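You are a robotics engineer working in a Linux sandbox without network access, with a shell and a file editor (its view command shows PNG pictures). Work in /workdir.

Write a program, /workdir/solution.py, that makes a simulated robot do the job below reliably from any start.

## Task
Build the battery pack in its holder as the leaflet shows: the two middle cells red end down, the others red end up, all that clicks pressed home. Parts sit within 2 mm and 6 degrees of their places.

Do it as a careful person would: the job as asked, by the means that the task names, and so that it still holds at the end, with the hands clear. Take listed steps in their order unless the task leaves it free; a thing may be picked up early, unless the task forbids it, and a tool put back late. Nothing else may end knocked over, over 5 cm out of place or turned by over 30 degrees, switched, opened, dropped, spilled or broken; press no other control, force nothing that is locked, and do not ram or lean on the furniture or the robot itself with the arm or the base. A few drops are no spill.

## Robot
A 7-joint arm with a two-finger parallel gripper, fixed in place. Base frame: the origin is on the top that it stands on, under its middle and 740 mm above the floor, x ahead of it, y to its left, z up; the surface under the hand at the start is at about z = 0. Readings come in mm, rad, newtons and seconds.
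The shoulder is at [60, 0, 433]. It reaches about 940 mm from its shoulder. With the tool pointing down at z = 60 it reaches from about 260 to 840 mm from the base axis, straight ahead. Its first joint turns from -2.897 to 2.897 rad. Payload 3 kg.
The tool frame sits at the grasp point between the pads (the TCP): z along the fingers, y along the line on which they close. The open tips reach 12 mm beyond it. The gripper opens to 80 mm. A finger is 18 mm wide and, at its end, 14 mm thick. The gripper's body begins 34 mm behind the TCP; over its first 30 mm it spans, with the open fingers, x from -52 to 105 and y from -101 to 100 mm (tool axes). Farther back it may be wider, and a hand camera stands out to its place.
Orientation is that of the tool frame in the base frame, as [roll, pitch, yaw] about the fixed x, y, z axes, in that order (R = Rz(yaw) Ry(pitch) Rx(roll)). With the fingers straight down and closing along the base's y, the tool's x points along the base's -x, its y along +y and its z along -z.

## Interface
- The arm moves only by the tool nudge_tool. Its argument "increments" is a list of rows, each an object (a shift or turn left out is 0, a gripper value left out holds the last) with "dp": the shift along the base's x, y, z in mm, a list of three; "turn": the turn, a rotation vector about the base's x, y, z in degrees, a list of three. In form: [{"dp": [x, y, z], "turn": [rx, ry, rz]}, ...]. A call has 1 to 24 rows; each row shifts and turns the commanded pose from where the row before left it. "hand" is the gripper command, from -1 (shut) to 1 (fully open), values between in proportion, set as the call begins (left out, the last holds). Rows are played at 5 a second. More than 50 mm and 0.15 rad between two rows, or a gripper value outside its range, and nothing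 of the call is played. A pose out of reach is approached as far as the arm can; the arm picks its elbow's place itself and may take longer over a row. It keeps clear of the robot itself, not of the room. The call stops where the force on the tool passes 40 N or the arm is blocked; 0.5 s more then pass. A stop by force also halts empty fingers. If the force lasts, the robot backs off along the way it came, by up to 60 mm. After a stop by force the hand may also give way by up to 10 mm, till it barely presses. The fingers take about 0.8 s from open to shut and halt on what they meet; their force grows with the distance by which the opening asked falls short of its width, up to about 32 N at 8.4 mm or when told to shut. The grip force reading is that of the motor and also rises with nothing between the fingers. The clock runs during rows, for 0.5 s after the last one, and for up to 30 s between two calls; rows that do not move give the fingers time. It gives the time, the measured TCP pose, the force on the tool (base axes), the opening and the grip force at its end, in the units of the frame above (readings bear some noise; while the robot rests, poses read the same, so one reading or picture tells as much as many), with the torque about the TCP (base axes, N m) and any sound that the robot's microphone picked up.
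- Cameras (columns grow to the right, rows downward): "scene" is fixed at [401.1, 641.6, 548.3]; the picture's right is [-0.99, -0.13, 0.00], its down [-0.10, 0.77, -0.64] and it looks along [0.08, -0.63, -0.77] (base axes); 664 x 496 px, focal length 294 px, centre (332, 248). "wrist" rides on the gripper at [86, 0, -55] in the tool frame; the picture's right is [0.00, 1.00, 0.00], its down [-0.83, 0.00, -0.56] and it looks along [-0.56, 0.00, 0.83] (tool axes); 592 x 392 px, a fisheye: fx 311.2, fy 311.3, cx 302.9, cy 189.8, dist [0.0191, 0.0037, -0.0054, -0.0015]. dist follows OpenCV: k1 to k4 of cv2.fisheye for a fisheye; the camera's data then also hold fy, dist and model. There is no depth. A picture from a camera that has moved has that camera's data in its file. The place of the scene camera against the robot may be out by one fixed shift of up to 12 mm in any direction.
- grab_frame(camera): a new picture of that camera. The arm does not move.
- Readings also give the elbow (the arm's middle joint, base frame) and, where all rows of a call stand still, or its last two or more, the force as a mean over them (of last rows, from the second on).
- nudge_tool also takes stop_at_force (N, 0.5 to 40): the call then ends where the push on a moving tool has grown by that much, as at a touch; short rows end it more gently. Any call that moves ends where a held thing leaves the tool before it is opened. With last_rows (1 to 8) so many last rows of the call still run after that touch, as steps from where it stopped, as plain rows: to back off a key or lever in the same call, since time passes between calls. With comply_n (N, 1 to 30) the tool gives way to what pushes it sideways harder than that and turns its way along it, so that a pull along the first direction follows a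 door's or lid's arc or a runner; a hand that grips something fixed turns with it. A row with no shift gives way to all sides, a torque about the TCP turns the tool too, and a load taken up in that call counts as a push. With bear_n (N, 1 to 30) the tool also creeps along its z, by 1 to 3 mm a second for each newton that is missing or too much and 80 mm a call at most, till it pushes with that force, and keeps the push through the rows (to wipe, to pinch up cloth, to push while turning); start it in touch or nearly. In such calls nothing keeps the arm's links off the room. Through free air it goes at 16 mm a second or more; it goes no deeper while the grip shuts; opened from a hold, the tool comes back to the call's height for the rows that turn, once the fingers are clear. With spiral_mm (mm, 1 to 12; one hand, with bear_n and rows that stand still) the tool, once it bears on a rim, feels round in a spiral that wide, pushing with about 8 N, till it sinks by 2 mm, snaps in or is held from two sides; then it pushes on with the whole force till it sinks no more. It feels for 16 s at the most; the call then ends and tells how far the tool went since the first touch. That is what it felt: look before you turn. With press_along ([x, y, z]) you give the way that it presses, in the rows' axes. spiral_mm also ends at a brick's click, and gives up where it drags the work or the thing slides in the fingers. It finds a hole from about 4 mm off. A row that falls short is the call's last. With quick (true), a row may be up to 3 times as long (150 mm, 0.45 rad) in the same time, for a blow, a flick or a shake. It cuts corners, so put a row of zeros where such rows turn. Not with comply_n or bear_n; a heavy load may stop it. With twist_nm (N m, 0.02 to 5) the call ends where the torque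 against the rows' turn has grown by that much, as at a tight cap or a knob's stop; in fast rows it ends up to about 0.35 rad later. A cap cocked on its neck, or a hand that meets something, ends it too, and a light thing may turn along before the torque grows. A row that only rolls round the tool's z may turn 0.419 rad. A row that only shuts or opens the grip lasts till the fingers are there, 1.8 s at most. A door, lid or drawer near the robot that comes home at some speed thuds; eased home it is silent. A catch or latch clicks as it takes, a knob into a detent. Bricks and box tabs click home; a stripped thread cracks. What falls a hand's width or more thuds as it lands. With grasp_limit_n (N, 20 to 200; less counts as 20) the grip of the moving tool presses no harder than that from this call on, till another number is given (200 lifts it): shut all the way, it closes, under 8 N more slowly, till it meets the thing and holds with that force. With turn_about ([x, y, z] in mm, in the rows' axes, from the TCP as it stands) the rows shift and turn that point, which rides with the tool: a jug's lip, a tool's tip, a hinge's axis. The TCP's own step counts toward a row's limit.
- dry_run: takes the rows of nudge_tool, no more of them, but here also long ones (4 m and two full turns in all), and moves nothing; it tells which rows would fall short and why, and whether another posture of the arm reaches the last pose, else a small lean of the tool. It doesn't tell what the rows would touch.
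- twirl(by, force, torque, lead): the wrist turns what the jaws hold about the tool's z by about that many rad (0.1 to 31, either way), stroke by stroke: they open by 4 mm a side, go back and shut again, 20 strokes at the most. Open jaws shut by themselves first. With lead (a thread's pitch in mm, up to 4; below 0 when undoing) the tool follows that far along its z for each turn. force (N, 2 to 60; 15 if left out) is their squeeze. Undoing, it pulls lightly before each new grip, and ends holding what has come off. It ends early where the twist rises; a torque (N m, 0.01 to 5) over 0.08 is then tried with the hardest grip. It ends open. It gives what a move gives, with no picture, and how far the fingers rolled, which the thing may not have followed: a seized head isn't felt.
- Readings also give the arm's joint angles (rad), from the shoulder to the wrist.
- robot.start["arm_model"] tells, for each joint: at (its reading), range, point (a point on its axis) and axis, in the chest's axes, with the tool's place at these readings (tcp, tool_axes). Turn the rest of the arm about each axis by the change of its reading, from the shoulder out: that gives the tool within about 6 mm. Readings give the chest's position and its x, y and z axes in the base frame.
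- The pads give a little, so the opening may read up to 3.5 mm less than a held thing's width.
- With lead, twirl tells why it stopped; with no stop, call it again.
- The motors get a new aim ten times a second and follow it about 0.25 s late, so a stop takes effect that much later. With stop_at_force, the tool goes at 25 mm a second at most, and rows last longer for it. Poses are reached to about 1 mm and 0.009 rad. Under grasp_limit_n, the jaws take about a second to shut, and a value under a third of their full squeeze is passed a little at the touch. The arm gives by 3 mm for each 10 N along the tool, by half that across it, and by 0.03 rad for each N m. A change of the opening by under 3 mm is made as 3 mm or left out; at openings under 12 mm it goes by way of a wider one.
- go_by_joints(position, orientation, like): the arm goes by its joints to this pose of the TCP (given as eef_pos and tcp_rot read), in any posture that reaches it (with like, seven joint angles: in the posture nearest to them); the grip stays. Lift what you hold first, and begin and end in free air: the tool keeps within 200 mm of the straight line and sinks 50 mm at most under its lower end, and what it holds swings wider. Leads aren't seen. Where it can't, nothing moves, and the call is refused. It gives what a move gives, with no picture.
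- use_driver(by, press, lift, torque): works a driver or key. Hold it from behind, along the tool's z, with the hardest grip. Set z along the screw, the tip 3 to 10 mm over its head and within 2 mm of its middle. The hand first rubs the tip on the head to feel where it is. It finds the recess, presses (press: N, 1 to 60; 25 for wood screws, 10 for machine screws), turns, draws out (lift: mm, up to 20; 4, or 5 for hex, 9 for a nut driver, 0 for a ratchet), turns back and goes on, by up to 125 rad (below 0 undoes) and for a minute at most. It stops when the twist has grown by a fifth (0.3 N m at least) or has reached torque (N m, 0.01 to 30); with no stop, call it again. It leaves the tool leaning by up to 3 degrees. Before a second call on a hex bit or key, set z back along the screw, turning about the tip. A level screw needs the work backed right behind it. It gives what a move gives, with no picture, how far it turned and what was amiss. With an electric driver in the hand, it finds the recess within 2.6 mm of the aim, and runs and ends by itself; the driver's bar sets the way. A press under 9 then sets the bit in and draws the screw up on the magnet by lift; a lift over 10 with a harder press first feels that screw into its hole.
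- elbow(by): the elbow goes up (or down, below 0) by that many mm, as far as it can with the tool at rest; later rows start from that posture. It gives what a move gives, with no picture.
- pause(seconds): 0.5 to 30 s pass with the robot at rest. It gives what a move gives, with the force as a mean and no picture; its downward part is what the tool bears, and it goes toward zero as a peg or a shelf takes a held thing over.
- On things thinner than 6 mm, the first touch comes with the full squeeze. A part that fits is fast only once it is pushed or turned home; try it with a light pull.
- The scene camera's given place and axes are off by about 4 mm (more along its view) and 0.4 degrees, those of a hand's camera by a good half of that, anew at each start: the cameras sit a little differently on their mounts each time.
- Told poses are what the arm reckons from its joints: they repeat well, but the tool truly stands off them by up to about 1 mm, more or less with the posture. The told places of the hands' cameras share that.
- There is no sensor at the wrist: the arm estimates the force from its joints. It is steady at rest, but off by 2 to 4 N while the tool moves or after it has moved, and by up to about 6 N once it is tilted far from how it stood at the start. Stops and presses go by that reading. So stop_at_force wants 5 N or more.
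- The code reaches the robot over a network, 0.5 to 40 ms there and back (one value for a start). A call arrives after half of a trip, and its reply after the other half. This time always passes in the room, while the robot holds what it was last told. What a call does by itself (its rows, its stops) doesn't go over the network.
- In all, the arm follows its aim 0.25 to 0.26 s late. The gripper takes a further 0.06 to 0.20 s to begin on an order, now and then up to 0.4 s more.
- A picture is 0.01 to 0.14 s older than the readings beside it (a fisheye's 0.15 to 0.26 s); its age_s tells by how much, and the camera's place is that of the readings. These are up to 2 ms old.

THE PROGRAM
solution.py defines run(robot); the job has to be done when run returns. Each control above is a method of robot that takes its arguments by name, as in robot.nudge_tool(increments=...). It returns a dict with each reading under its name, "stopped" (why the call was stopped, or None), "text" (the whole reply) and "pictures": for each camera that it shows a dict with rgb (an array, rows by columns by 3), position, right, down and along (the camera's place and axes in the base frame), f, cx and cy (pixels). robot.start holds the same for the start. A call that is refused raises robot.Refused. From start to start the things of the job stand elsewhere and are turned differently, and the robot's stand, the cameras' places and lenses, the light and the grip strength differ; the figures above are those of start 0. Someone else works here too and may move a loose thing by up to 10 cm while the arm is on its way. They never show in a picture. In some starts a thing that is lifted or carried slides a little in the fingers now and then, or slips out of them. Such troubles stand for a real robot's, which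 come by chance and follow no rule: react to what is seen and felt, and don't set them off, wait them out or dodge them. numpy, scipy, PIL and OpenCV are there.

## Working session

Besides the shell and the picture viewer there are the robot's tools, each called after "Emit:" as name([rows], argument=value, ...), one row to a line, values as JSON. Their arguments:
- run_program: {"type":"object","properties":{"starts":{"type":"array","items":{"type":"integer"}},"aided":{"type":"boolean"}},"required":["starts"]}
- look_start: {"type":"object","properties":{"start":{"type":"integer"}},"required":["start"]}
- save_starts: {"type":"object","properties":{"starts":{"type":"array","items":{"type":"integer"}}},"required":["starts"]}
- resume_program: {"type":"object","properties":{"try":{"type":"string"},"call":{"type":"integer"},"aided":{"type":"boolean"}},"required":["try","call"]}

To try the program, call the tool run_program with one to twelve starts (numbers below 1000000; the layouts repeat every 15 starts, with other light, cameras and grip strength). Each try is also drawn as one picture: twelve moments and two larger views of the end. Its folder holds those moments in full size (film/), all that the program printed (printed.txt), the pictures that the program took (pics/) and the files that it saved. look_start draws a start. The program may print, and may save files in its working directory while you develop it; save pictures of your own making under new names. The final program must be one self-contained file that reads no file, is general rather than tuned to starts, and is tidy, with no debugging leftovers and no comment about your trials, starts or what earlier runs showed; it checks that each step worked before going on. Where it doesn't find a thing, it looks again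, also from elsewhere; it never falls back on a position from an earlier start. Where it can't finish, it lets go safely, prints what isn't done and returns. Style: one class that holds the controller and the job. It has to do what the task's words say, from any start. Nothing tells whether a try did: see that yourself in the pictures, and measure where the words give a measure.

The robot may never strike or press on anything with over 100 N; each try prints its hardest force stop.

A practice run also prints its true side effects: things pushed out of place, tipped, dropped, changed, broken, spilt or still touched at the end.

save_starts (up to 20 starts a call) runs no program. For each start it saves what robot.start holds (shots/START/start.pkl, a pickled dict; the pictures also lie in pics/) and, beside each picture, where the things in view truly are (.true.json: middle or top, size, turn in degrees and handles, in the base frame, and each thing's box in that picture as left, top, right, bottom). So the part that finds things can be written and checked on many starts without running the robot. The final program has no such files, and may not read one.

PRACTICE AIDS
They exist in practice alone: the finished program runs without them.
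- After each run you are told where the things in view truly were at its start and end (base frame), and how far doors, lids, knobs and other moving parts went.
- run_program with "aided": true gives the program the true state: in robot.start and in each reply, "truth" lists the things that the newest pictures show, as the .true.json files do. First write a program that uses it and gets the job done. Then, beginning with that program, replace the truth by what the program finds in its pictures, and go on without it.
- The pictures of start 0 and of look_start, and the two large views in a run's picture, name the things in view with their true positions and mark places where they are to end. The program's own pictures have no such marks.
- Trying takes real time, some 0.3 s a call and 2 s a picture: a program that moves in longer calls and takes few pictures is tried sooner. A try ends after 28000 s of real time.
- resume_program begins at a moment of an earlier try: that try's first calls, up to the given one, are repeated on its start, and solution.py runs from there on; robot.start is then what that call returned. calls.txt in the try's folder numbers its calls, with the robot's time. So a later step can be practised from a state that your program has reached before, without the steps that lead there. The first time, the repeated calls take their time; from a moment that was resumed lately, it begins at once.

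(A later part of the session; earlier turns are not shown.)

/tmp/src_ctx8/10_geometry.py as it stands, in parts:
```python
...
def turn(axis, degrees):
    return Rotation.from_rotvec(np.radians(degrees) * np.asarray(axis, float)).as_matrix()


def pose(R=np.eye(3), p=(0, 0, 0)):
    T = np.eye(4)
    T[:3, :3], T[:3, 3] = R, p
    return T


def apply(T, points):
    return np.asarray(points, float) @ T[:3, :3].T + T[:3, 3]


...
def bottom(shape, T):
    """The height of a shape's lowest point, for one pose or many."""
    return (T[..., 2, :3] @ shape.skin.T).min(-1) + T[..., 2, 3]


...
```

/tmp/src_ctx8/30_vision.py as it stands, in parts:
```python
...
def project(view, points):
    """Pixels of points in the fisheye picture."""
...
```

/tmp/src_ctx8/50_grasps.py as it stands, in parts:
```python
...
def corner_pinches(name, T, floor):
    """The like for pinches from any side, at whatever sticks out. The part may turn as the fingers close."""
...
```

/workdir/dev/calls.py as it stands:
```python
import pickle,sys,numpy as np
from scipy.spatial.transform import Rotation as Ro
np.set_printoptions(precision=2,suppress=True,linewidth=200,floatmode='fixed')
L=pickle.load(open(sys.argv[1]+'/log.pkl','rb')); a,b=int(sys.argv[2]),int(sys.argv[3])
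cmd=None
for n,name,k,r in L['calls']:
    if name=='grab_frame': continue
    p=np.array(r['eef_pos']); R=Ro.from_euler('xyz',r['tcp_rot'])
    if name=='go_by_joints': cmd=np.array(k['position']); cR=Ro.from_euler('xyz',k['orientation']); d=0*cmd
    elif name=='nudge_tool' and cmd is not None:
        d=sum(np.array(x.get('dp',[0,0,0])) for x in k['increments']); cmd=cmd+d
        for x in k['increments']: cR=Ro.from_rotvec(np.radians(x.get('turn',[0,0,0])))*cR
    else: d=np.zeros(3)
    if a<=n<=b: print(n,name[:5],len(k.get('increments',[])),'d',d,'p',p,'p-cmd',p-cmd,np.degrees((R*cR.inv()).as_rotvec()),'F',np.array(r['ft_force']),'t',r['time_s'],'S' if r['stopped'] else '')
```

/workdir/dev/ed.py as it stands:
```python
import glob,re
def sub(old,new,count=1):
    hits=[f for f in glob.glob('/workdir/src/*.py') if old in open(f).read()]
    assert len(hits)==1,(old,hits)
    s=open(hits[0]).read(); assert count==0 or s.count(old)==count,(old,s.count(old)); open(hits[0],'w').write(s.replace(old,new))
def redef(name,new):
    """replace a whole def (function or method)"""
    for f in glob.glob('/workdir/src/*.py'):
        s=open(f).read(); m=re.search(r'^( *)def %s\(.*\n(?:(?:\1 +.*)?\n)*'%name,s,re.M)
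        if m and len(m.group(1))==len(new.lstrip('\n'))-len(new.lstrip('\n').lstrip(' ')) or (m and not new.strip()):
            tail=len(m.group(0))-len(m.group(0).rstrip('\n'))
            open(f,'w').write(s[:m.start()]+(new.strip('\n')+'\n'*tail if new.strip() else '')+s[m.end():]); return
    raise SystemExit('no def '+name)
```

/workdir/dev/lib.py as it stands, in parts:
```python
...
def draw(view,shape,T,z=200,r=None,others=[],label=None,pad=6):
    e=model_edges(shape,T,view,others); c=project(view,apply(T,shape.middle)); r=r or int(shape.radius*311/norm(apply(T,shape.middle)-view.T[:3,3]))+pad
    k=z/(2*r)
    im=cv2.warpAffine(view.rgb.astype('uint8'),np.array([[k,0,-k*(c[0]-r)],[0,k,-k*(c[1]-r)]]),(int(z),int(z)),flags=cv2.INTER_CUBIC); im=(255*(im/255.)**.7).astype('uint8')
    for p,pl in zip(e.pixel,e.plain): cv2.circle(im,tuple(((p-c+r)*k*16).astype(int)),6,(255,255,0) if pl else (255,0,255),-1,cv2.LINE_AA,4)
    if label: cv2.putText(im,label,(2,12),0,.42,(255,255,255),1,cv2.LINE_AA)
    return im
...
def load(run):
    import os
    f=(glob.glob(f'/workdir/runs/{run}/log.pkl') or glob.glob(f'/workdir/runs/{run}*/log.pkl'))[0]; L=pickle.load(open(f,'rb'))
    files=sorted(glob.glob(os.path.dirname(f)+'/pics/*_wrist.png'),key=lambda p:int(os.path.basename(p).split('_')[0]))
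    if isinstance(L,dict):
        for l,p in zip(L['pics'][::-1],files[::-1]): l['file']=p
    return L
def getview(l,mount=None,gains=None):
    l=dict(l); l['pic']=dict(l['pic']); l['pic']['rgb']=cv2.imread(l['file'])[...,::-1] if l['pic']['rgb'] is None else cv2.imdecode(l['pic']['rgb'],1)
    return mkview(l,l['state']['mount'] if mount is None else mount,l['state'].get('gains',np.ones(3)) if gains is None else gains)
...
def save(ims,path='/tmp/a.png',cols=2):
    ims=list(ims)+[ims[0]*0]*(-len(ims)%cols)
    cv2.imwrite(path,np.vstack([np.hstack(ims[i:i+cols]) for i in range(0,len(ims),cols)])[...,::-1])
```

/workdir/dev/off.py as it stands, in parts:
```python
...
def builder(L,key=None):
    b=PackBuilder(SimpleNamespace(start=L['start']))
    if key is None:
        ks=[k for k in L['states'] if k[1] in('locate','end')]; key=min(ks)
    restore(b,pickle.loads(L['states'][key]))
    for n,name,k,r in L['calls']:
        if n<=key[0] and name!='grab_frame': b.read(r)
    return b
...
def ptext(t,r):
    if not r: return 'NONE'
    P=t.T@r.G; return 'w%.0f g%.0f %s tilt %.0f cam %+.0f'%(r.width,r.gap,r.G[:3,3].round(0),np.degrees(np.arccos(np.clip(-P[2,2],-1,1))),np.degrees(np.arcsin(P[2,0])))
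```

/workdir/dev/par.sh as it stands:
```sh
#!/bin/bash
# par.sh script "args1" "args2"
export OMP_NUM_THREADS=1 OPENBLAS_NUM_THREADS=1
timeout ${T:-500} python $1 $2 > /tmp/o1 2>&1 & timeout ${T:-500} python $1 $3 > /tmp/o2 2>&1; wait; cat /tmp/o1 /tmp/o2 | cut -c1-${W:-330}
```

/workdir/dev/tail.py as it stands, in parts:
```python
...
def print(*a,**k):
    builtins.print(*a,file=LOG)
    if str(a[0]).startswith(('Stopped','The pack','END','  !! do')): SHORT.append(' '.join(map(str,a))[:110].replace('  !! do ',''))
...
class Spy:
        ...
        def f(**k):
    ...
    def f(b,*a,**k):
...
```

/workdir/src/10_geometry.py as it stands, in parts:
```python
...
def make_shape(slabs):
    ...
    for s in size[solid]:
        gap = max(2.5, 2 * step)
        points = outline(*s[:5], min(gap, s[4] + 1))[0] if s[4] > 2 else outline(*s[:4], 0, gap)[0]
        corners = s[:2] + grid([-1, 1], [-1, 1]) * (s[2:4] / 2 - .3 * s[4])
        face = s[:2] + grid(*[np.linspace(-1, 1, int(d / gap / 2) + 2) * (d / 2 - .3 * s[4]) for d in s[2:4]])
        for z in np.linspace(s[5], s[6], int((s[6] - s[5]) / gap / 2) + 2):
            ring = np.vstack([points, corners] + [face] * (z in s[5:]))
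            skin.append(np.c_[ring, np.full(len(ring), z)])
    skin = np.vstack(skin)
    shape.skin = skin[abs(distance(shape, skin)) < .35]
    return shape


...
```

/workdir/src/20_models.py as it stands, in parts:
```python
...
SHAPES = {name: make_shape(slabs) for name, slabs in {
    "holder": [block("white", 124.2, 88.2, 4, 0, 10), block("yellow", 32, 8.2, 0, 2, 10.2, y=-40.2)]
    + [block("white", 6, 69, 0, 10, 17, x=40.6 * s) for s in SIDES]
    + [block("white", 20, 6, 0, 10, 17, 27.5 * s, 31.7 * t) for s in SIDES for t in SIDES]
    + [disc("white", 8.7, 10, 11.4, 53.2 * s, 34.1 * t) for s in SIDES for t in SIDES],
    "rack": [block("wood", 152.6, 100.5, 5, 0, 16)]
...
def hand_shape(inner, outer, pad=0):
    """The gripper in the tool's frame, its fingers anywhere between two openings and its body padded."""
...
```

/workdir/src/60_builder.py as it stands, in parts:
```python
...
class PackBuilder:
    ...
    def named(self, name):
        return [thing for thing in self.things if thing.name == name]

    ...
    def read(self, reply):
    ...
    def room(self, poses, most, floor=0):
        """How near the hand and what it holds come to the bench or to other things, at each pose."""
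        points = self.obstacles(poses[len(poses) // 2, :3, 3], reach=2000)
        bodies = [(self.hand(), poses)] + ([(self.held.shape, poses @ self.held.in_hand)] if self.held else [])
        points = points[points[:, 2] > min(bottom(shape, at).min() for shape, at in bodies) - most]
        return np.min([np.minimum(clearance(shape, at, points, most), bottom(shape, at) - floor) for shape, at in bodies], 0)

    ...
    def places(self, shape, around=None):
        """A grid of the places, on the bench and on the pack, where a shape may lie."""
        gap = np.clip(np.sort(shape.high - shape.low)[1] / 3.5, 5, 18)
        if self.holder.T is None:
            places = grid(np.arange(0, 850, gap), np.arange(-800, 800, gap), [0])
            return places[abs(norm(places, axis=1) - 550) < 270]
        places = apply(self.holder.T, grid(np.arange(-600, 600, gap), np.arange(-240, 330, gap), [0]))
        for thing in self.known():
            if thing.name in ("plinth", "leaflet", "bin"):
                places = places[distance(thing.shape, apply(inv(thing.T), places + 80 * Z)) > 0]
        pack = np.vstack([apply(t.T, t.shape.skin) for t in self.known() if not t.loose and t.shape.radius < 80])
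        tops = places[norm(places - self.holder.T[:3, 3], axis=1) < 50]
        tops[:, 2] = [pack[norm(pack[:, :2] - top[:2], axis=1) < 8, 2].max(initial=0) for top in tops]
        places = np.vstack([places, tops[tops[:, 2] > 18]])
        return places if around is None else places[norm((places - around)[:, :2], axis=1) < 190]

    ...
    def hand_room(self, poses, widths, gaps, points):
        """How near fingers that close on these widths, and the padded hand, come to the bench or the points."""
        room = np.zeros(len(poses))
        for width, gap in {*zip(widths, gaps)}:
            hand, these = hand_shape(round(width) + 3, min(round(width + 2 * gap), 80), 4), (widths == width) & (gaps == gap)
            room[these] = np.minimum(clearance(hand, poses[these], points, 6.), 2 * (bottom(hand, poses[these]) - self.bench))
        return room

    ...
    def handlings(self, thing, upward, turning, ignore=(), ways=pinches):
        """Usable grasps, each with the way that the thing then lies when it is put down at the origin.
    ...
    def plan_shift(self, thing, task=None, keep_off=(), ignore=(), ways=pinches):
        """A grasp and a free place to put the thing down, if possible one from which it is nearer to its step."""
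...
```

```bash
cd /workdir; echo == 66; cut -c1-210 runs/029_start66/log.txt | head -40; echo == 69; cut -c1-210 runs/029_start69/log.txt | head -60
```

```text
== 66
  find_holder@0 holder c=[499.6  54.5   8.1] up=[-0. -0.  1.] yaw -0.1 mount [-0.5  1.  -2. ] [-0.1 -0.  -0.1] leaflet [-56. 246.   2.] [92s]
  survey@37 missing [] [268s]
  locate@63 fuse c=[646.  -60.8  11.2] up=[0.97 0.26 0.02] yaw 52.4 truth d=[-1.   0.2  0.2] yaw 60.0 tilt 87 [6s]
  plan_shift@70 w 19 gap 6 tcp(part) [13.8  4.6  8.9] tilt 8 cam -7 -> [476. 225.   2.] up [1. 0. 0.] 
  !! pick the fingers missed the fuse
  locate@81 fuse c=[642.1 -48.4   9.4] up=[ 1. -0. -0.] yaw -62.1 truth d=[-0.9 -0.4  0.4] yaw -166.0 tilt 90 
  locate@88 fuse c=[642.3 -48.2   9. ] up=[ 1.  0. -0.] yaw -29.8 truth d=[-0.7 -0.2 -0. ] yaw -166.0 tilt 90 [5s]
  survey@95 missing [] [9s]
  locate@121 fuse c=[642.4 -48.3   8.6] up=[ 1. -0. -0.] yaw -48.3 truth d=[-0.6 -0.3 -0.4] yaw -166.0 tilt 90 
  locate@129 fuse c=[642.  -48.2   9.3] up=[1. 0. 0.] yaw 68.5 truth d=[-1.  -0.2  0.3] yaw -166.0 tilt 90 
  locate@136 fuse c=[642.2 -48.3   8.9] up=[1. 0. 0.] yaw 109.2 truth d=[-0.8 -0.3 -0.1] yaw -166.0 tilt 90 
  survey@143 missing [] [6s]
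  locate@168 fuse c=[642.1 -48.2   8.9] up=[ 1. -0. -0.] yaw -43.8 truth d=[-0.9 -0.2 -0.1] yaw -166.0 tilt 90 
  locate@176 fuse c=[642.3 -48.5   8.7] up=[1. 0. 0.] yaw 110.6 truth d=[-0.7 -0.5 -0.3] yaw -166.0 tilt 90 [7s]
  locate@183 fuse c=[642.1 -48.4   9.1] up=[1. 0. 0.] yaw 88.9 truth d=[-0.9 -0.4  0.1] yaw -166.0 tilt 90 
  survey@190 missing [] [7s]
  locate@215 fuse c=[642.3 -48.4   8.8] up=[ 1. -0. -0.] yaw -51.5 truth d=[-0.7 -0.4 -0.2] yaw -166.0 tilt 90 
  locate@223 fuse c=[642.2 -48.1   8.6] up=[ 1. -0. -0.] yaw -58.5 truth d=[-0.8 -0.1 -0.4] yaw -166.0 tilt 90 
  locate@230 fuse c=[642.1 -48.2   9.1] up=[ 1. -0. -0.] yaw -70.4 truth d=[-0.9 -0.2  0.1] yaw -166.0 tilt 90 
Stopped, as no way was found to take the fuse. Not done: foot, lower spacer, cell, cell, cell, cell, cell, cell, upper spacer, wide bus plate, narrow bus plate, insulating plate, board, fuse, indicator, sleeve,
END calls 239 real 756 wait 252 sim 363
== 69
  find_holder@0 holder c=[ 526.5 -250.6    8.7] up=[-0. -0.  1.] yaw 135.0 mount [0.5 2.  2. ] [ 0.   0.1 -0. ] leaflet [ 40. 186.   2.] [81s]
  survey@39 missing [] [296s]
  locate@64 fuse c=[ 516.8 -264.3   13. ] up=[ 1. -0. -0.] yaw 75.6 truth d=[-0.2 -0.3 -0. ] yaw -89.0 tilt 90 [5s]
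  plan_shift@71 w 19 gap 2 tcp(part) [11.6 -0.   2. ] tilt 52 cam +52 -> [545. -30.   8.] up [ 1. -0.  0.] 
  locate@71 cell c=[ 479.6 -396.    32.7] up=[-0. -0.  1.] yaw -179.9 truth d=[-0.4  0.  -0.3] yaw -74.0 tilt 0 
  plan_shift@80 w 18 gap 6 tcp(part) [-0.  -0.  56.8] tilt 0 cam +0 -> [549. -47.   0.] up [-0. -0.  1.] [7s]
  pick@80 w 18.0 off [-0.6 -0.   0.7] [-0.  -0.1  0.1] 
    check_hold@94 sup 0.95 [-0.3  0.1 -0.1] [-0.  -0.3  0. ] true [ 0.5  0.5 -0.1]
  locate@98 fuse c=[ 516.7 -264.4   12.8] up=[ 1. -0. -0.] yaw 74.9 truth d=[-0.3 -0.4 -0.2] yaw -89.0 tilt 90 
  plan_shift@105 w 19 gap 2 tcp(part) [11.6 -0.   2. ] tilt 52 cam +52 -> [353. 154.   8.] up [ 1. -0.  0.] 
  locate@105 cell c=[ 432.3 -319.1   32.7] up=[-0. -0.  1.] yaw 179.9 truth d=[-0.7  0.9 -0.3] yaw 35.0 tilt 0 
  plan_shift@111 w 18 gap 6 tcp(part) [ 0.   0.  56.8] tilt 0 cam -0 -> [492. -13.   0.] up [0. 0. 1.] [9s]
  pick@111 w 18.0 off [-0.2  0.1  0.3] [0.1 0.  0.2] 
    check_hold@125 sup 0.92 [-0.2  0.  -0.3] [-0.  -0.3  0. ] true [ 0.1 -0.3  0.1]
  locate@129 fuse c=[ 516.8 -264.3   12.8] up=[ 1.  0. -0.] yaw 91.4 truth d=[-0.2 -0.3 -0.2] yaw -89.0 tilt 90 [4s]
  plan_shift@136 w 19 gap 2 tcp(part) [11.6 -0.   2. ] tilt 52 cam +52 -> [358. 154.   8.] up [ 1. -0.  0.] 
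  locate@136 cell c=[ 593.6 -292.4   32.5] up=[ 0. -0.  1.] yaw 179.1 truth d=[-0.4  0.6 -0.5] yaw -153.0 tilt 0 
  plan_shift@142 w 18 gap 6 tcp(part) [ 0.   0.  56.8] tilt 0 cam -0 -> [ 323. -251.    0.] up [0. 0. 1.] 
  pick@142 w 18.3 off [-0.3 -0.   0.1] [-0.  -0.2 -0. ] 
    check_hold@157 sup 0.93 [-0.2  0.2 -0.2] [-0.  -0.1  0. ] true [0.3 0.3 0.4]
=== do 0 foot call 161 t 262
  locate@161 foot c=[441.6  71.9   5.6] up=[0. 0. 1.] yaw 113.7 truth d=[-0.4 -0.1 -0.4] yaw -66.0 tilt 0 [5s]
  plan_insertion@169 w 56 gap 6 tcp(part) [ 0.  -0.  17.8] tilt 0 cam +0 -> [ 526. -251.   10.] up [-0. -0.  1.] 
  pick@169 w 55.0 off [0.2 0.  0.1] [ 0.  -0.3 -0.2] 
    check_hold@185 sup 0.81 [-0.2  0.1 -0.1] [-0.1 -0.1  0.3] true [-0.5  0.3  0. ]
    line_up@185 base [-0.5  0.3  0. ]
    check_hold@188 sup 0.82 [-0.  0.  0.] [ 0.  -0.1  0. ] true [-0.3 -0.   0.8]
    line_up@188 base [-0.4 -0.2  0.2]
      191 nudge_tool {'bear_n': 10, 'spiral_mm': 3, 'press_along': [0, 0, -1]} [ 525.  -252.4   34.3] F [ 1.  -0.1  0.1] w 55.0 stopped in row 3: it sank and bears agai 
    sink@191 False [0.2 2.3 6. ] F [ 1.  -0.1  0.1]
    check_hold@195 sup 0.82 [-0. -0.  0.] [ 0.  -0.2 -0. ] true [0.1 0.5 0. ]
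    line_up@195 base [-0.3  0.2 -0.2]
    check_hold@198 sup 0.83 [-0.  0.  0.] [-0.  -0.1 -0. ] true [ 0.1 -0.2 -0.4]
    line_up@198 base [-0.3 -0.   0. ]
      201 nudge_tool {'bear_n': 10, 'spiral_mm': 3, 'press_along': [0, 0, -1]} [ 528.2 -251.3   33.1] F [-0.7 -1.3  1.8] w 55.0 stopped in row 3: it sank and bears agai 
    sink@201 False [-1.4 -0.9  5. ] F [-0.7 -1.3  1.8]
    check_hold@205 sup 0.83 [-0. -0.  0.] [0. 0. 0.] true [-0.6  0.2  0.7]
    line_up@205 base [-0.3  0.1 -0. ]
    check_hold@208 sup 0.86 [-0.  0.  0.] [-0. -0. -0.] true [ 0.1 -0.7  0.3]
    line_up@208 base [-0.5 -0.3 -0. ]
      211 nudge_tool {'bear_n': 10, 'spiral_mm': 3, 'press_along': [0, 0, -1]} [ 524.7 -252.5   34.2] F [1.  0.5 1. ] w 55.0 stopped in row 3: it sank and bears agai 
    sink@211 False [0.3 2.6 6.1] F [1.  0.5 1. ]
  !! insert the foot would not go in
  !! do the foot would not go in
    check_hold@217 sup 0.90 [-0.  0. -0.] [-0.1 -0.2  0. ] true [-0.2  0.3 -0.1]
=== do 0 foot call 222 t 355
  locate@222 foot c=[441.6  72.6   5.7] up=[0. 0. 1.] yaw 113.8 truth d=[-0.4 -0.4 -0.3] yaw -66.0 tilt 0 
  plan_insertion@229 w 56 gap 6 tcp(part) [ 0.  -0.  17.8] tilt 0 cam +0 -> [ 526. -251.   10.] up [-0. -0.  1.] 
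  pick@229 w 55.2 off [ 0.2 -0.  -0.2] [-0.1 -0.   0. ] 
    check_hold@244 sup 0.84 [-0.3  0.1 -0.2] [ 0.2 -0.1 -0. ] true [-0.2 -0.1  0.3]
    line_up@244 base [-0.3  0.1 -0.2]
    check_hold@247 sup 0.87 [-0.  0.  0.] [ 0.1 -0.1  0. ] true [-0.4 -0.1 -0.1]
    line_up@247 base [-0.2 -0.1  0.1]
      250 nudge_tool {'bear_n': 10, 'spiral_mm': 3, 'press_along': [0, 0, -1]} [ 523.2 -251.3   34.1] F [-0.2  0.   1.4] w 55.2 stopped in row 3: it sank and bears agai 
    sink@250 False [1.8 2.5 6.3] F [-0.2  0.   1.4]
    check_hold@254 sup 0.84 [-0.1 -0.  -0. ] [ 0.  -0.1  0. ] true [ 0.2 -0.3 -0.5]
    line_up@254 base [-0.4 -0.  -0.1]
    check_hold@257 sup 0.87 [-0.  0. -0.] [ 0.  -0.1  0. ] true [-0.6 -0.1  0.4]
    line_up@257 base [-0.2 -0.2  0.1]
    sink@260 False [0.  0.4 5.1] F [3.5 4.3 7. ]
```

```bash
cd /workdir && for s in 60 61 62 63 64 65 67 68 72 74; do echo "== $s"; grep -n "!! do\|VALUE\|REFUSED\|40 N\|search@\|survey@" runs/029_start$s/log.txt | cut -c1-150; done
```

```text
== 60
2:  survey@37 missing [] [286s]
13:  !! do the foot slipped out of the fingers
15:  search@112 foot c=[495.  288.8   5.6] up=[-0. -0. -1.] yaw 28.2 [8s]
26:  search@187 foot c=[358.8 307.9   4.9] up=[-0.  0. -1.] yaw 139.3 [4s]
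37:  search@262 foot c=[422.7 226.9   5. ] up=[-0.  0. -1.] yaw -60.0 truth d=[ 0.7 -1.1 -1. ] yaw -60.0 tilt 180 
53:  !! do the foot slipped out of the fingers
55:  search@343 foot c=[391.9 252.7   4. ] up=[ 0.  0. -1.] yaw -137.4 truth d=[-1.1 -0.3 -2. ] yaw -137.0 tilt 0 
130:  !! do the cell slipped out of the fingers
132:  search@652 cell c=[786.8  -3.6  33. ] up=[-0.  0.  1.] yaw -89.9 truth d=[ 0.8 -0.6  0. ] yaw 22.0 tilt 0 
204:  !! do the insulating plate slipped out of the fingers
206:  search@910 insulating plate c=[817.1 278.2  18.8] up=[0. 0. 1.] yaw 174.2 truth d=[ 1.1 -0.8  0.8] yaw 174.0 tilt 0 
== 61
2:  survey@39 missing [] [269s]
== 62
2:  survey@37 missing [] [266s]
21:  !! do the lower spacer slipped out of the fingers
23:  survey@134 missing [] [14s]
24:  search@123 lower spacer c=[212.9 -44.3  10.2] up=[0. 0. 1.] yaw 34.1 truth d=[-0.1 -0.3  0.2] yaw 34.0 tilt 0 [21s]
220:  !! do the sleeve slipped out of the fingers
222:  search@921 sleeve c=[474.7  30.5  28.2] up=[ 0. -1.  0.] yaw -41.0 truth d=[-0.3 -0.5  0.2] yaw 139.0 tilt 90 
253:  search@1095 cap c=[ 530.1 -242.     4.5] up=[-0. -1.  0.] yaw -25.4 [5s]
== 63
2:  survey@38 missing [] [293s]
15:  !! do the fingers missed the foot
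17:  search@144 foot c=[408.8 195.    4.2] up=[ 0.  0. -1.] yaw 76.0 truth d=[ 0.8 -1.  -1.8] yaw 76.0 tilt 0 [9s]
23:  !! do the foot slipped out of the fingers
25:  search@170 foot c=[491.6 196.6  18.9] up=[-0. -0. -1.] yaw -164.1 truth d=[2.6 0.6 0.9] yaw 17.0 tilt 17 [5s]
60:  !! do the cell slipped out of the fingers
62:  search@324 cell c=[422.5 337.4  32.6] up=[ 0.  0. -1.] yaw 90.0 truth d=[ 0.5 -0.6 -0.4] yaw -68.0 tilt 180 
108:  !! do the cell slipped out of the fingers
110:  search@505 cell c=[609.9 126.1  33.5] up=[-0. -0.  1.] yaw -89.9 truth d=[-0.1 -0.9  0.5] yaw -39.0 tilt 0 
152:  !! do the upper spacer slipped out of the fingers
154:  search@659 upper spacer c=[330.4 336.6   8.3] up=[-0.    0.12 -0.99] yaw 113.1 truth d=[ 0.4 -0.4  1.3] yaw -67.0 tilt 0 [7s]
245:  !! do the sleeve slipped out of the fingers
247:  search@1043 sleeve c=[408.9 361.5  31.2] up=[-1. -0.  0.] yaw 165.2 truth d=[-1.1  0.5 -5.8] yaw 45.0 tilt 0 
282:  survey@1255 missing [] 
283:  search@1249 cap c=[448.1  72.6   6.7] up=[-0. -1. -0.] yaw -160.0 [5s]
== 64
2:  survey@37 missing [] [297s]
9:  !! do the foot slipped out of the fingers
11:  search@84 foot c=[523.9 226.2   2.9] up=[-0. -0. -1.] yaw -44.1 truth d=[  3.9  15.2 -20.1] yaw -132.0 tilt 0 [10s]
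137:  !! do the narrow bus plate is no longer where it was
139:  search@577 narrow bus plate c=[246.7  68.2   8.7] up=[ 0. -0.  1.] yaw 166.6 truth d=[-0.3  0.2  0.7] yaw -13.0 tilt 0 
== 65
2:  survey@39 missing [] [298s]
13:  survey@116 missing [] [53s]
== 67
2:  survey@37 missing ['foot'] [292s]
9:  survey@94 missing [] [17s]
38:  !! do the lower spacer slipped out of the fingers
40:  search@238 lower spacer c=[358.1 -41.3   9.1] up=[ 0. -0.  1.] yaw -4.1 truth d=[ 0.1 -0.3 -0.9] yaw 176.0 tilt 0 [7s]
142:  !! do the upper spacer is no longer where it was
145:  !! do no free way was found for the arm
148:  !! do no free way was found for the arm
149:  survey@666 missing ['board'] [23s]
198:  survey@877 missing ['board'] [8s]
199:  survey@904 missing ['board'] [13s]
202:  !! do the board was not found
204:  survey@963 missing ['board'] [9s]
205:  survey@991 missing ['board'] [15s]
208:  !! do the board was not found
210:  survey@1058 missing ['board'] [7s]
211:  survey@1087 missing ['board'] [13s]
214:  !! do the board was not found
215:  survey@1143 missing ['board'] [7s]
217:  survey@1180 missing ['board'] [12s]
218:  survey@1208 missing ['board'] [24s]
221:  !! do the board was not found
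223:  survey@1271 missing ['board'] [7s]
224:  survey@1299 missing [] [13s]
225:  search@1265 board c=[567.8  45.8   4.2] up=[0. 0. 1.] yaw -3.1 truth d=[-11.2   0.8  -0.8] yaw 177.0 tilt 0 [24s]
== 68
2:  survey@38 missing [] [293s]
106:  !! do the cell slipped out of the fingers
108:  search@488 cell c=[ 646.4 -271.5   32.7] up=[ 0. -0.  1.] yaw -90.0 truth d=[-0.6  0.5 -0.3] yaw 145.0 tilt 0 
== 72
2:  survey@38 missing [] [284s]
11:  !! do the foot is no longer where it was
13:  search@113 foot c=[401.4 -10.6   6.2] up=[ 0. -0. -1.] yaw 50.1 truth d=[0.4 0.4 0.2] yaw 50.0 tilt 0 [8s]
59:  !! do the cell slipped out of the fingers
61:  search@308 cell c=[391.6  69.6   9.2] up=[-0. -1.  0.] yaw 21.4 truth d=[-0.4 -0.4  0.2] yaw -159.0 tilt 90 
69:  !! do the cell slipped out of the fingers
71:  search@336 cell c=[409.   62.5   9.5] up=[-0. -1. -0.] yaw 14.3 truth d=[-0.  -0.5  0.5] yaw -166.0 tilt 90 
97:  !! do the cell slipped out of the fingers
99:  search@454 cell c=[ 655.1 -194.5   32.8] up=[-0.  0.  1.] yaw -90.0 truth d=[ 0.1 -0.5 -0.2] yaw 170.0 tilt 0 
143:  !! do the cell slipped out of the fingers
145:  search@607 cell c=[ 674.1 -213.3   32.5] up=[0. 0. 1.] yaw -90.0 truth d=[ 0.1 -0.3 -0.5] yaw 131.0 tilt 0 
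183:  !! do the wide bus plate slipped out of the fingers
185:  search@757 wide bus plate c=[400.4  99.3   7.6] up=[ 0. -0.  1.] yaw -126.2 truth d=[ 0.4  0.3 -0.4] yaw -126.0 tilt 0 
238:  !! do the fuse slipped out of the fingers
240:  search@949 fuse c=[ 352.1 -272.4    7.5] up=[-1. -0. -0.] yaw -144.6 truth d=[-1.9 -1.4  4.5] yaw 132.0 tilt 90 
== 74
2:  survey@38 missing [] [291s]
169:  !! do the fingers missed the fuse
171:  search@710 fuse c=[635.3 358.6   3.6] up=[-1.  0.  0.] yaw -28.6 truth d=[0.3 0.6 0.6] yaw 139.0 tilt 90 
```

```bash
cd /workdir && cat > /tmp/v.py <<'E'
exec(open('/workdir/dev/off.py').read())
run,name=sys.argv[1:3]; L=load(run); ims=[]
for n in map(int,sys.argv[3:]):
    l=min(L['pics'],key=lambda l:abs(l['n']-n)); v=getview(l); S=l['state']
    nxt=[m for m in L['pics'] if m['n']>l['n']]
    ts=[t for t in S['things'] if t['name']==name and t['T'] is not None] or [t for t in nxt[0]['state']['things'] if t['name']==name and t['T'] is not None]
    t=min(ts,key=lambda t:norm(project(v,apply(t['T'],SHAPES[name].middle))-v.c))
    ims.append(draw(v,SHAPES[name],t['T'],z=380,pad=int(__import__('os').environ.get('PAD',55)),label=str(l['n'])))
save(ims,cols=3)
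E
timeout 100 python /tmp/v.py 029_start66 fuse 66 70 75 84 88 125; grep -h -A3 "locate@.* fuse" runs/025_start36/log.txt runs/028_start51/log.txt | cut -c1-170 | grep -v "hold\|base" | head -24; python dev/calls.py runs/029_start66 71 81 | cut -c1-200
```

```text
  locate@63 fuse c=[646.8 -59.4  10.6] up=[0.96 0.27 0.02] yaw 52.8 truth d=[-0.2  1.6 -0.4] yaw 60.0 tilt 87 
  plan_shift@70 w 19 gap 6 tcp(part) [13.2  3.   9. ] tilt 2 cam +0 -> [667.  54.   2.] up [1. 0. 0.] 
  pick@70 w 16.8 off [ 0.5 -0.  -0.4] [-0.2 -0.1 -0.2] 
--
  locate@931 fuse c=[677.1  56.6   2.2] up=[1. 0. 0.] yaw 102.6 truth d=[ 0.1  1.6 -0.8] yaw -171.0 tilt 90 
  plan_insertion@938 w 19 gap 6 tcp(part) [13.8 -0.  16.7] tilt 30 cam -30 -> [476.  56.  92.] up [-0. -0.  1.] 
  pick@938 w 17.8 off [ 0.1 -0.  -0.2] [ 0.  -0.1 -0.1] 
--
  locate@982 fuse c=[487.6  56.9 101. ] up=[ 0. -0.  1.] yaw -135.8 truth d=[ 2.6  1.9 -0. ] yaw 0.0 tilt 82 
  locate@988 fuse c=[488.5  56.1  97.5] up=[-0. -0.  1.] yaw 36.5 truth d=[ 3.5  1.1 -3.5] yaw 0.0 tilt 82 
  plan_insertion@994 w 5 gap 6 tcp(part) [ 0.   0.  24.9] tilt 0 cam -0 -> [476.  56.  92.] up [-0. -0.  1.] 
  !! pick the fuse is no longer where it was
  !! do the fuse is no longer where it was
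--
  locate@999 fuse c=[489.4  55.6  98.9] up=[ 0.23 -0.41  0.88] yaw 38.9 truth d=[ 4.4  0.6 -2.1] yaw 0.0 tilt 82 
  plan_insertion@1005 w 5 gap 6 tcp(part) [-0.  -3.8 26.5] tilt 16 cam +9 -> [476.  56.  92.] up [-0. -0.  1.] 
  !! pick the fuse is no longer where it was
  !! do the fuse is no longer where it was
--
  locate@1010 fuse c=[484.6  54.9 104.4] up=[ 0.41 -0.15  0.9 ] yaw -161.6 truth d=[-0.4 -0.1  3.4] yaw 0.0 tilt 82 
  plan_insertion@1017 w 19 gap 6 tcp(part) [ 0.  -0.  21.4] tilt 26 cam +24 -> [476.  56.  92.] up [0. 0. 1.] 
  !! pick the fingers missed the fuse
  !! do the fingers missed the fuse
--
71 nudge 3 d [0 0 0] p [644.60 -60.60 112.60] p-cmd [-0.06 -0.04  0.28] [-0.21 -0.07 -0.16] F [ 1.50  0.70 -0.50] t 131.4 
72 go_by 0 d [ 0.00 -0.00  0.00] p [638.40 -65.40  85.10] p-cmd [ 0.20 -0.23 -0.09] [-0.13 -0.09 -0.06] F [0.50 0.00 0.30] t 133.7 
73 pause 0 d [0.00 0.00 0.00] p [638.50 -65.30  85.00] p-cmd [ 0.30 -0.13 -0.19] [-0.13 -0.09 -0.11] F [ 0.50 -0.10  0.20] t 134.7 
75 nudge 2 d [  3.54   2.08 -29.71] p [641.60 -63.00  55.80] p-cmd [-0.15  0.10  0.31] [-0.11 -0.09  0.13] F [ 0.40  0.90 -0.40] t 135.8 
76 nudge 5 d [  2.87   1.69 -24.78] p [644.20 -61.20  30.30] p-cmd [-0.42  0.20 -0.41] [-0.11 -0.09  0.13] F [0.90 1.30 0.30] t 137.3 
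77 nudge 4 d [ 0.57  0.34 -4.96] p [644.80 -61.40  25.20] p-cmd [-0.39 -0.34 -0.55] [-0.11 -0.09  0.13] F [ 1.30  1.30 -0.30] t 138.6 
78 nudge 3 d [0 0 0] p [645.40 -61.20  25.80] p-cmd [ 0.21 -0.14  0.05] [-0.11 -0.09  0.13] F [ 1.80  1.20 -0.30] t 140.1 
79 nudge 3 d [0 0 0] p [645.40 -61.20  25.80] p-cmd [ 0.21 -0.14  0.05] [-0.11 -0.09  0.13] F [ 1.80  1.20 -0.30] t 141.6 
80 nudge 3 d [-0.57 -0.34 44.96] p [644.50 -61.20  70.40] p-cmd [-0.12  0.20 -0.31] [-0.11 -0.09  0.13] F [ 1.50  0.30 -1.00] t 142.7 
81 nudge 5 d [ 0.00  0.00 79.29] p [644.70 -61.60 149.60] p-cmd [ 0.08 -0.20 -0.40] [-0.11 -0.09  0.13] F [ 1.40  1.00 -0.70] t 144.2 
```

View /tmp/a.png

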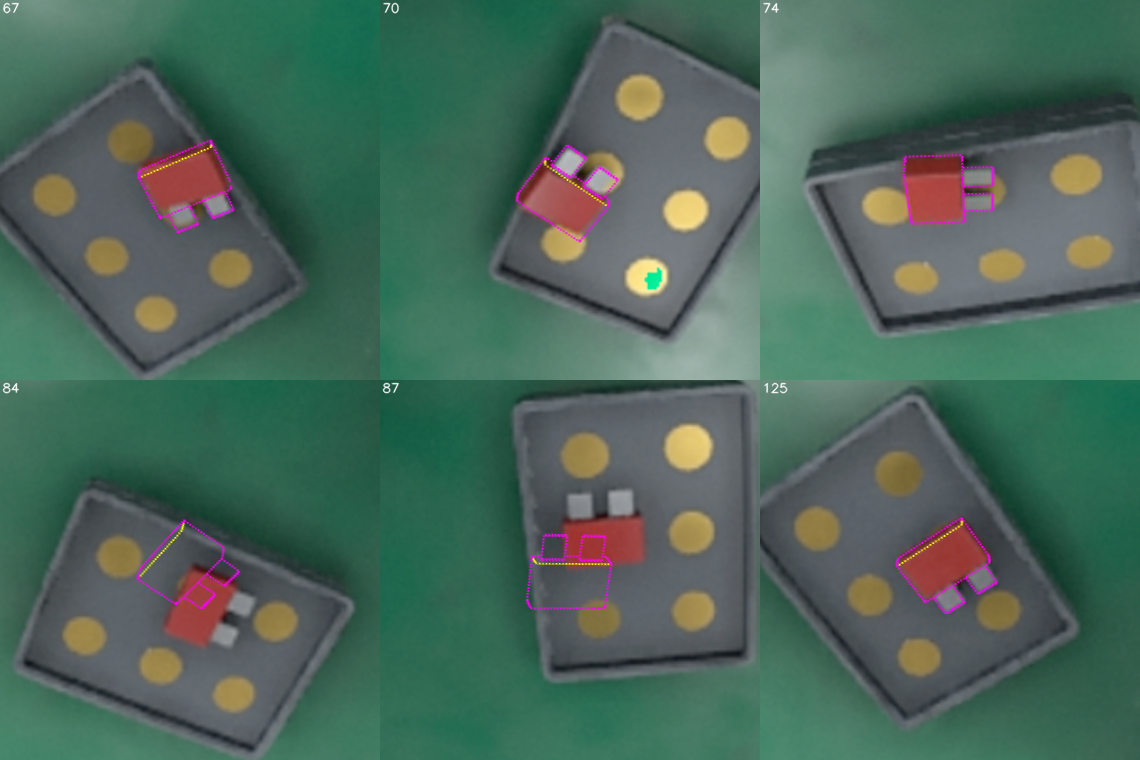

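```bash
cd /workdir && cat > /tmp/p.py <<'E'
exec(open('/workdir/dev/off.py').read())
L=load('029_start66')
for key in [k for k in sorted(L['states']) if k[1]=='plan_shift' and k[0]>85][:24:4]:
    b=builder(L,key); t=b.named('fuse')[0]; f=b.named('foot')[0]
    rel=inv(f.T)@t.T
    print(key,apply(rel,t.shape.middle),'zaxis',rel[:3,2],'foot z',f.T[2,3],f.T[2,:3],'bench',b.bench)
    G,w,sw,m=corner_pinches('fuse',t.T,b.bench); P=t.T@G
    pts=apply(f.T,f.shape.skin); room=b.hand_room(P,w,np.full(len(w),2.5),pts); own=b.hand_room(P,w,np.full(len(w),4),apply(t.T,t.shape.skin))
    k=np.argsort(-room)[:3]; print('  room',room[k],'own',own[k],w[k],sw[k],bottom(hand_shape(0,0),P[k]))
E
timeout 200 python /tmp/p.py; cut -c1-200 runs/029_start67/log.txt | sed -n '1,12p;138,152p'
```

```text
(87, 'plan_shift') [4.26 9.1  9.49] zaxis [-1.   -0.01 -0.  ] foot z -0.11465471971341082 [ 0. -0.  1.] bench -0.35519106686950425
  room [-0.9  -0.97 -0.98] own [-0.77 -0.78  1.39] [24.21 24.21 24.21] [-37.5 -37.5 -30. ] [4.87 4.87 8.38]
(142, 'plan_shift') [4.24 8.98 9.02] zaxis [-1.   -0.01  0.  ] foot z -0.11465471971341082 [ 0. -0.  1.] bench -0.35519106686950425
  room [-1.3  -1.3  -1.45] own [2.52 2.52 1.4 ] [24.2 24.2 24.2] [ 30. -30. -30.] [7.91 7.91 7.91]
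(222, 'plan_shift') [4.11 8.95 8.88] zaxis [-1.   -0.02  0.  ] foot z -0.11465471971341082 [ 0. -0.  1.] bench -0.35519106686950425
  room [-1.45 -1.45 -1.56] own [2.55 2.55 1.45] [24.25 24.25 19.1 ] [ 30. -30. -30.] [7.77 7.77 7.77]
  find_holder@0 holder c=[ 550.3 -104.7    8.2] up=[-0.  0.  1.] yaw -179.9 mount [ 0.5  0.8 -1.2] [-0.   0.2  0.1] leaflet [-32. 240.   2.] [85s]
  survey@37 missing ['foot'] [292s]
  locate@64 fuse c=[ 551.  -144.7   12.7] up=[ 1. -0. -0.] yaw 116.2 truth d=[ 0.   0.3 -0.3] yaw -93.0 tilt 90 [6s]
  plan_shift@70 w 19 gap 6 tcp(part) [12.4  1.4  9. ] tilt 8 cam +8 -> [ 382. -286.    2.] up [ 1. -0. -0.] 
  pick@70 w 4.0 off [ 0.1 -0.   1.3] [-0.1  0.1 -0.1] 
    check_hold@84 sup 0.35 [-0.5  0.4 -0.4] [-0.  -0.   0.1] true [ 4.3 -0.4  1.9]
      85 nudge_tool {'stop_at_force': 7} [ 375.3 -280.    24.7] F [-1.3 -0.9  0.6] w 4.0 stopped in row 6: the force on the tool  
  locate@87 fuse c=[ 362.3 -279.4    2.3] up=[ 1.  0. -0.] yaw 151.1 truth d=[ 0.3  0.6 -0.7] yaw -40.0 tilt 90 [6s]
  survey@94 missing [] [17s]
=== do 0 foot call 121 t 189
  locate@121 foot c=[550.3  51.1   5.1] up=[0. 0. 1.] yaw -93.4 truth d=[ 0.3  0.1 -0.9] yaw -93.0 tilt 0 [7s]
  plan_insertion@128 w 56 gap 6 tcp(part) [ 0.  -0.  16.3] tilt 0 cam -0 -> [ 550. -105.   10.] up [-0.  0.  1.] 
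  plan_insertion@655 w 50 gap 6 tcp(part) [ 0.  -0.  15.4] tilt 0 cam -0 -> [ 550. -105.   71.] up [-0.  0.  1.] 
  plan_insertion@655 w 50 gap 6 tcp(part) [ 0.  -0.  15.4] tilt 0 cam -0 -> [ 550. -105.   71.] up [-0.  0.  1.] 
  plan_shift@655 w 50 gap 6 tcp(part) [-2.3  0.  15.4] tilt 15 cam +15 -> [ 534. -265.   -0.] up [-0. -0.  1.] 
  !! pick the upper spacer is no longer where it was
  !! do the upper spacer is no longer where it was
=== do 8 upper spacer call 664 t 935
  !! locate no free way was found for the arm
  !! do no free way was found for the arm
=== do 8 upper spacer call 665 t 936
  !! locate no free way was found for the arm
  !! do no free way was found for the arm
  survey@666 missing ['board'] [23s]
=== do 8 upper spacer call 694 t 967
  locate@694 upper spacer c=[  74.6 -232.9    6.6] up=[-0. -0.  1.] yaw 52.9 truth d=[-0.4  0.1 -0.4] yaw 53.0 tilt 0 [14s]
  plan_insertion@702 w 50 gap 6 tcp(part) [-0.   0.  15.4] tilt 0 cam +0 -> [ 550. -105.   71.] up [-0.  0.  1.] 
```

```bash
cd /workdir && timeout 60 python - <<'E'
exec(open('/workdir/dev/ed.py').read())
sub('''    skin = np.vstack(skin)
''','''    skin = np.vstack(skin)
    for x, y, w, h, r, z0, z1 in size[~solid & (z1 - z0 < 6)]:   # shallow recesses are open to the fingers
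        skin[(abs(skin - [x, y, z1]) < [w / 2 - .3 * r, h / 2 - .3 * r, .1]).all(1), 2] = z0
''')
sub("tops[tops[:, 2] > 18]","tops[tops[:, 2] > 14]")
E
cat > /tmp/p.py <<'E'
exec(open('/workdir/dev/off.py').read())
L=load('029_start66'); rng=np.random.default_rng(int(sys.argv[1]))
b=builder(L,(142,'plan_shift')); t=b.named('fuse')[0]; f=b.named('foot')[0]
print(ptext(t,b.plan_shift(t,None,[b.holder],(),corner_pinches)))
for i in range(14):
    while True:
        R=turn(Z,yaw:=rng.uniform(0,360))@turn(Y,-90); c=np.r_[rng.uniform(-30,30),rng.uniform(-20,20),8.6]
        T=pose(R,c-R@t.shape.middle); p=apply(T,t.shape.skin)
        if (abs(p[:,:2])<[34.5,25.4]).all(): break
    t.T=f.T@T; t0=time.time()
    h=b.handlings(t,0,False,(),pinches); h2=h or b.handlings(t,0,False,(),corner_pinches)
    print(c[:2].round(),round(yaw),'square' if h else 'corner' if h2 else 'NONE',ptext(t,h2[0]) if h2 else '','%.0fs'%(time.time()-t0),flush=True)
E
T=400 dev/par.sh /tmp/p.py 0 1
```

```text
w18 g6 [12. -2.  9.] tilt 8 cam +8
[14.  2.] 218 square w19 g2 [11. -0.  6.] tilt 0 cam +0 0s
[22.  2.] 63 NONE  1s
[10.  6.] 45 square w19 g2 [11. -0. 15.] tilt 0 cam +0 0s
[11.  6.] 353 corner w23 g2 [14. -5. 12.] tilt 23 cam +23 1s
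[ 2. -8.] 260 square w19 g6 [11. -0. 12.] tilt 0 cam +0 0s
[ 4. -7.] 129 square w19 g2 [14. -0.  8.] tilt 30 cam +30 1s
[-10.  -4.] 214 square w19 g2 [11. -0. 15.] tilt 0 cam +0 0s
[-16.   5.] 320 square w19 g2 [14. -0.  8.] tilt 30 cam +30 1s
[20. 11.] 30 NONE  1s
[-21.  -2.] 121 NONE  1s
[-12.   7.] 209 corner w19 g2 [14.  5.  9.] tilt 22 cam +22 1s
[-2. 10.] 342 corner w19 g6 [11.  0.  9.] tilt 0 cam +0 1s
[ 2. 11.] 179 corner w19 g6 [11.  0.  9.] tilt 0 cam -0 1s
[14.  8.] 149 corner w18 g2 [14.  6.  9.] tilt 30 cam +30 1s
w18 g6 [12. -2.  9.] tilt 8 cam +8
[-11.  -3.] 342 square w19 g2 [14. -0. 17.] tilt 30 cam +30 1s
[-5.  2.] 298 square w19 g2 [11. -0. 12.] tilt 0 cam +0 0s
[15.  2.] 10 square w19 g2 [11. -0. 18.] tilt 0 cam +0 0s
[17. -8.] 119 corner w22 g2 [14.  3.  4.] tilt 30 cam +30 1s
[-22.  -4.] 163 NONE  1s
[-14.  10.] 73 NONE  1s
[13.  2.] 346 corner w19 g2 [14. -0.  4.] tilt 22 cam +22 1s
[-23.   5.] 186 NONE  1s
[ 2. -2.] 14 corner w18 g6 [11.  0.  9.] tilt 0 cam -0 1s
[ 8. 14.] 22 corner w20 g2 [14. -6.  8.] tilt 30 cam +30 1s
[ 1. 10.] 183 corner w19 g6 [11. -0.  9.] tilt 0 cam -0 1s
[19.  7.] 53 corner w20 g2 [14.  0. 15.] tilt 30 cam +30 1s
[-19.  12.] 283 NONE  1s
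[23. -1.] 310 NONE  1s
```

```bash
cd /workdir && cut -c1-200 runs/029_start67/log.txt | sed -n '12,20p;196,240p' | grep -v "check_hold\|line_up"; timeout 100 python - <<'E'
exec(open('/workdir/dev/off.py').read())
L=load('029_start67')
for n,name,k,r in L['calls']:
    if r.get('stopped') and 'changed by' not in r['stopped']: print(n,name,r['eef_pos'],r['ft_force'],r['stopped'][:100])
b=builder(L,(121,'do')); t=b.named('board')[0]; print(apply(t.T,t.shape.middle),t.T[2,:3],b.gains)
c=np.array([579,45,3.]); ims=[]
for lo,hi in((37,64),(94,121),(877,904),(904,935)):
    ls=[l for l in L['pics'] if lo<l['n']<=hi]; vs=[getview(l) for l in ls]
    vs=sorted(vs,key=lambda v:norm(project(v,c)-v.c)*.3+norm(v.T[:3,3]-c))[:2]
    for v in vs:
        p=project(v,c); r=55; k=280/(2*r)
        im=cv2.warpAffine(v.rgb.clip(0,255).astype('uint8'),np.array([[k,0,-k*(p[0]-r)],[0,k,-k*(p[1]-r)]]),(280,280),flags=cv2.INTER_CUBIC); ims.append(im)
save(ims,cols=4)
E
```

```text
  plan_insertion@128 w 56 gap 6 tcp(part) [ 0.  -0.  16.3] tilt 0 cam -0 -> [ 550. -105.   10.] up [-0.  0.  1.] 
  plan_insertion@128 w 56 gap 6 tcp(part) [ 0.  -0.  16.3] tilt 0 cam -0 -> [ 550. -105.   10.] up [-0.  0.  1.] 
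  plan_shift@128 w 74 gap 6 tcp(part) [-0.  -6.  13.5] tilt 0 cam -0 -> [358. -41.  -0.] up [-0. -0.  1.] [4s]
  pick@128 w 73.2 off [-0.5  0.   0.7] [ 0.  -0.1  0.2] 
  locate@146 foot c=[358.9 -40.3   5.2] up=[0. 0. 1.] yaw 1.3 truth d=[-0.1 -0.3 -0.8] yaw -179.0 tilt 0 [4s]
  plan_insertion@154 w 56 gap 6 tcp(part) [-0.   0.  16.3] tilt 0 cam -0 -> [ 550. -105.   10.] up [ 0. -0.  1.] 
  pick@154 w 55.2 off [-0.2  0.  -0.1] [ 0.1 -0.  -0.1] 
    inspect@871 [-0.3 -0.2  0.4] [-0.7 -0.3 -1.4]  d=[0.5 0.5 0.6] yaw 179.0 tilt 0
=== do 12 board call 871 t 1218
  survey@877 missing ['board'] [8s]
  survey@904 missing ['board'] [13s]
  !! search the board was not found
  !! locate the board was not found
  !! do the board was not found
=== do 12 board call 956 t 1324
  survey@963 missing ['board'] [9s]
  survey@991 missing ['board'] [15s]
  !! search the board was not found
  !! locate the board was not found
  !! do the board was not found
=== do 12 board call 1051 t 1442
  survey@1058 missing ['board'] [7s]
  survey@1087 missing ['board'] [13s]
  !! search the board was not found
  !! locate the board was not found
  !! do the board was not found
  survey@1143 missing ['board'] [7s]
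=== do 12 board call 1173 t 1587
  survey@1180 missing ['board'] [12s]
  survey@1208 missing ['board'] [24s]
  !! search the board was not found
  !! locate the board was not found
  !! do the board was not found
=== do 12 board call 1265 t 1708
  survey@1271 missing ['board'] [7s]
  survey@1299 missing [] [13s]
  search@1265 board c=[567.8  45.8   4.2] up=[0. 0. 1.] yaw -3.1 truth d=[-11.2   0.8  -0.8] yaw 177.0 tilt 0 [24s]
  locate@1265 board c=[578.9  44.9   4.5] up=[ 0. -0.  1.] yaw 176.9 truth d=[-0.1 -0.1 -0.5] yaw 177.0 tilt 0 [28s]
  plan_insertion@1355 w 22 gap 6 tcp(part) [-21.4  -0.   16.4] tilt 0 cam -0 -> [ 550. -105.   89.] up [-0.  0.  1.] 
  pick@1355 w 20.4 off [-0.2 -0.  -0. ] [-0.  0. -0.] 
    sink@1373 True [-0.5  0.1 -0.2] F [-0.8  0.4  5.3]
    inspect@1382 [-1.  -0.7 -0.6] [-0.4  0.1 -1. ]  d=[ 0.2 -0.  -1.2] yaw 179.0 tilt 0
=== do 13 fuse call 1382 t 1858
  locate@1382 fuse c=[ 362.2 -279.9    2.4] up=[ 1.  0. -0.] yaw 145.0 truth d=[ 0.2  0.1 -0.6] yaw -40.0 tilt 90 
  plan_insertion@1389 w 19 gap 6 tcp(part) [14.3 -0.  17. ] tilt 30 cam -30 -> [ 575. -105.   92.] up [ 0. -0.  1.] 
  plan_insertion@1389 w 19 gap 6 tcp(part) [14.3 -0.  13.5] tilt 30 cam -30 -> [ 575. -105.   92.] up [ 0. -0.  1.] 
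  plan_insertion@1389 w 19 gap 6 tcp(part) [14.3 -0.  17. ] tilt 30 cam -30 -> [ 575. -105.   92.] up [ 0. -0.  1.] 
  plan_insertion@1389 w 19 gap 6 tcp(part) [14.3 -0.  17. ] tilt 30 cam -30 -> [ 575. -105.   92.] up [ 0. -0.  1.] 
85 nudge_tool [375.3, -280.0, 24.7] [-1.3, -0.9, 0.6] stopped in row 6: the force on the tool passed its limit at 40 N (the readings are from after the st
237 go_by_joints [358.5, -40.6, 90.2] [0.5, -1.1, 0.6] the held thing left the tool; the commanded pose is now the measured one
[579.82  38.87  15.17] [ 0.32 -0.07  0.94] [0.97 1.   0.99]
```

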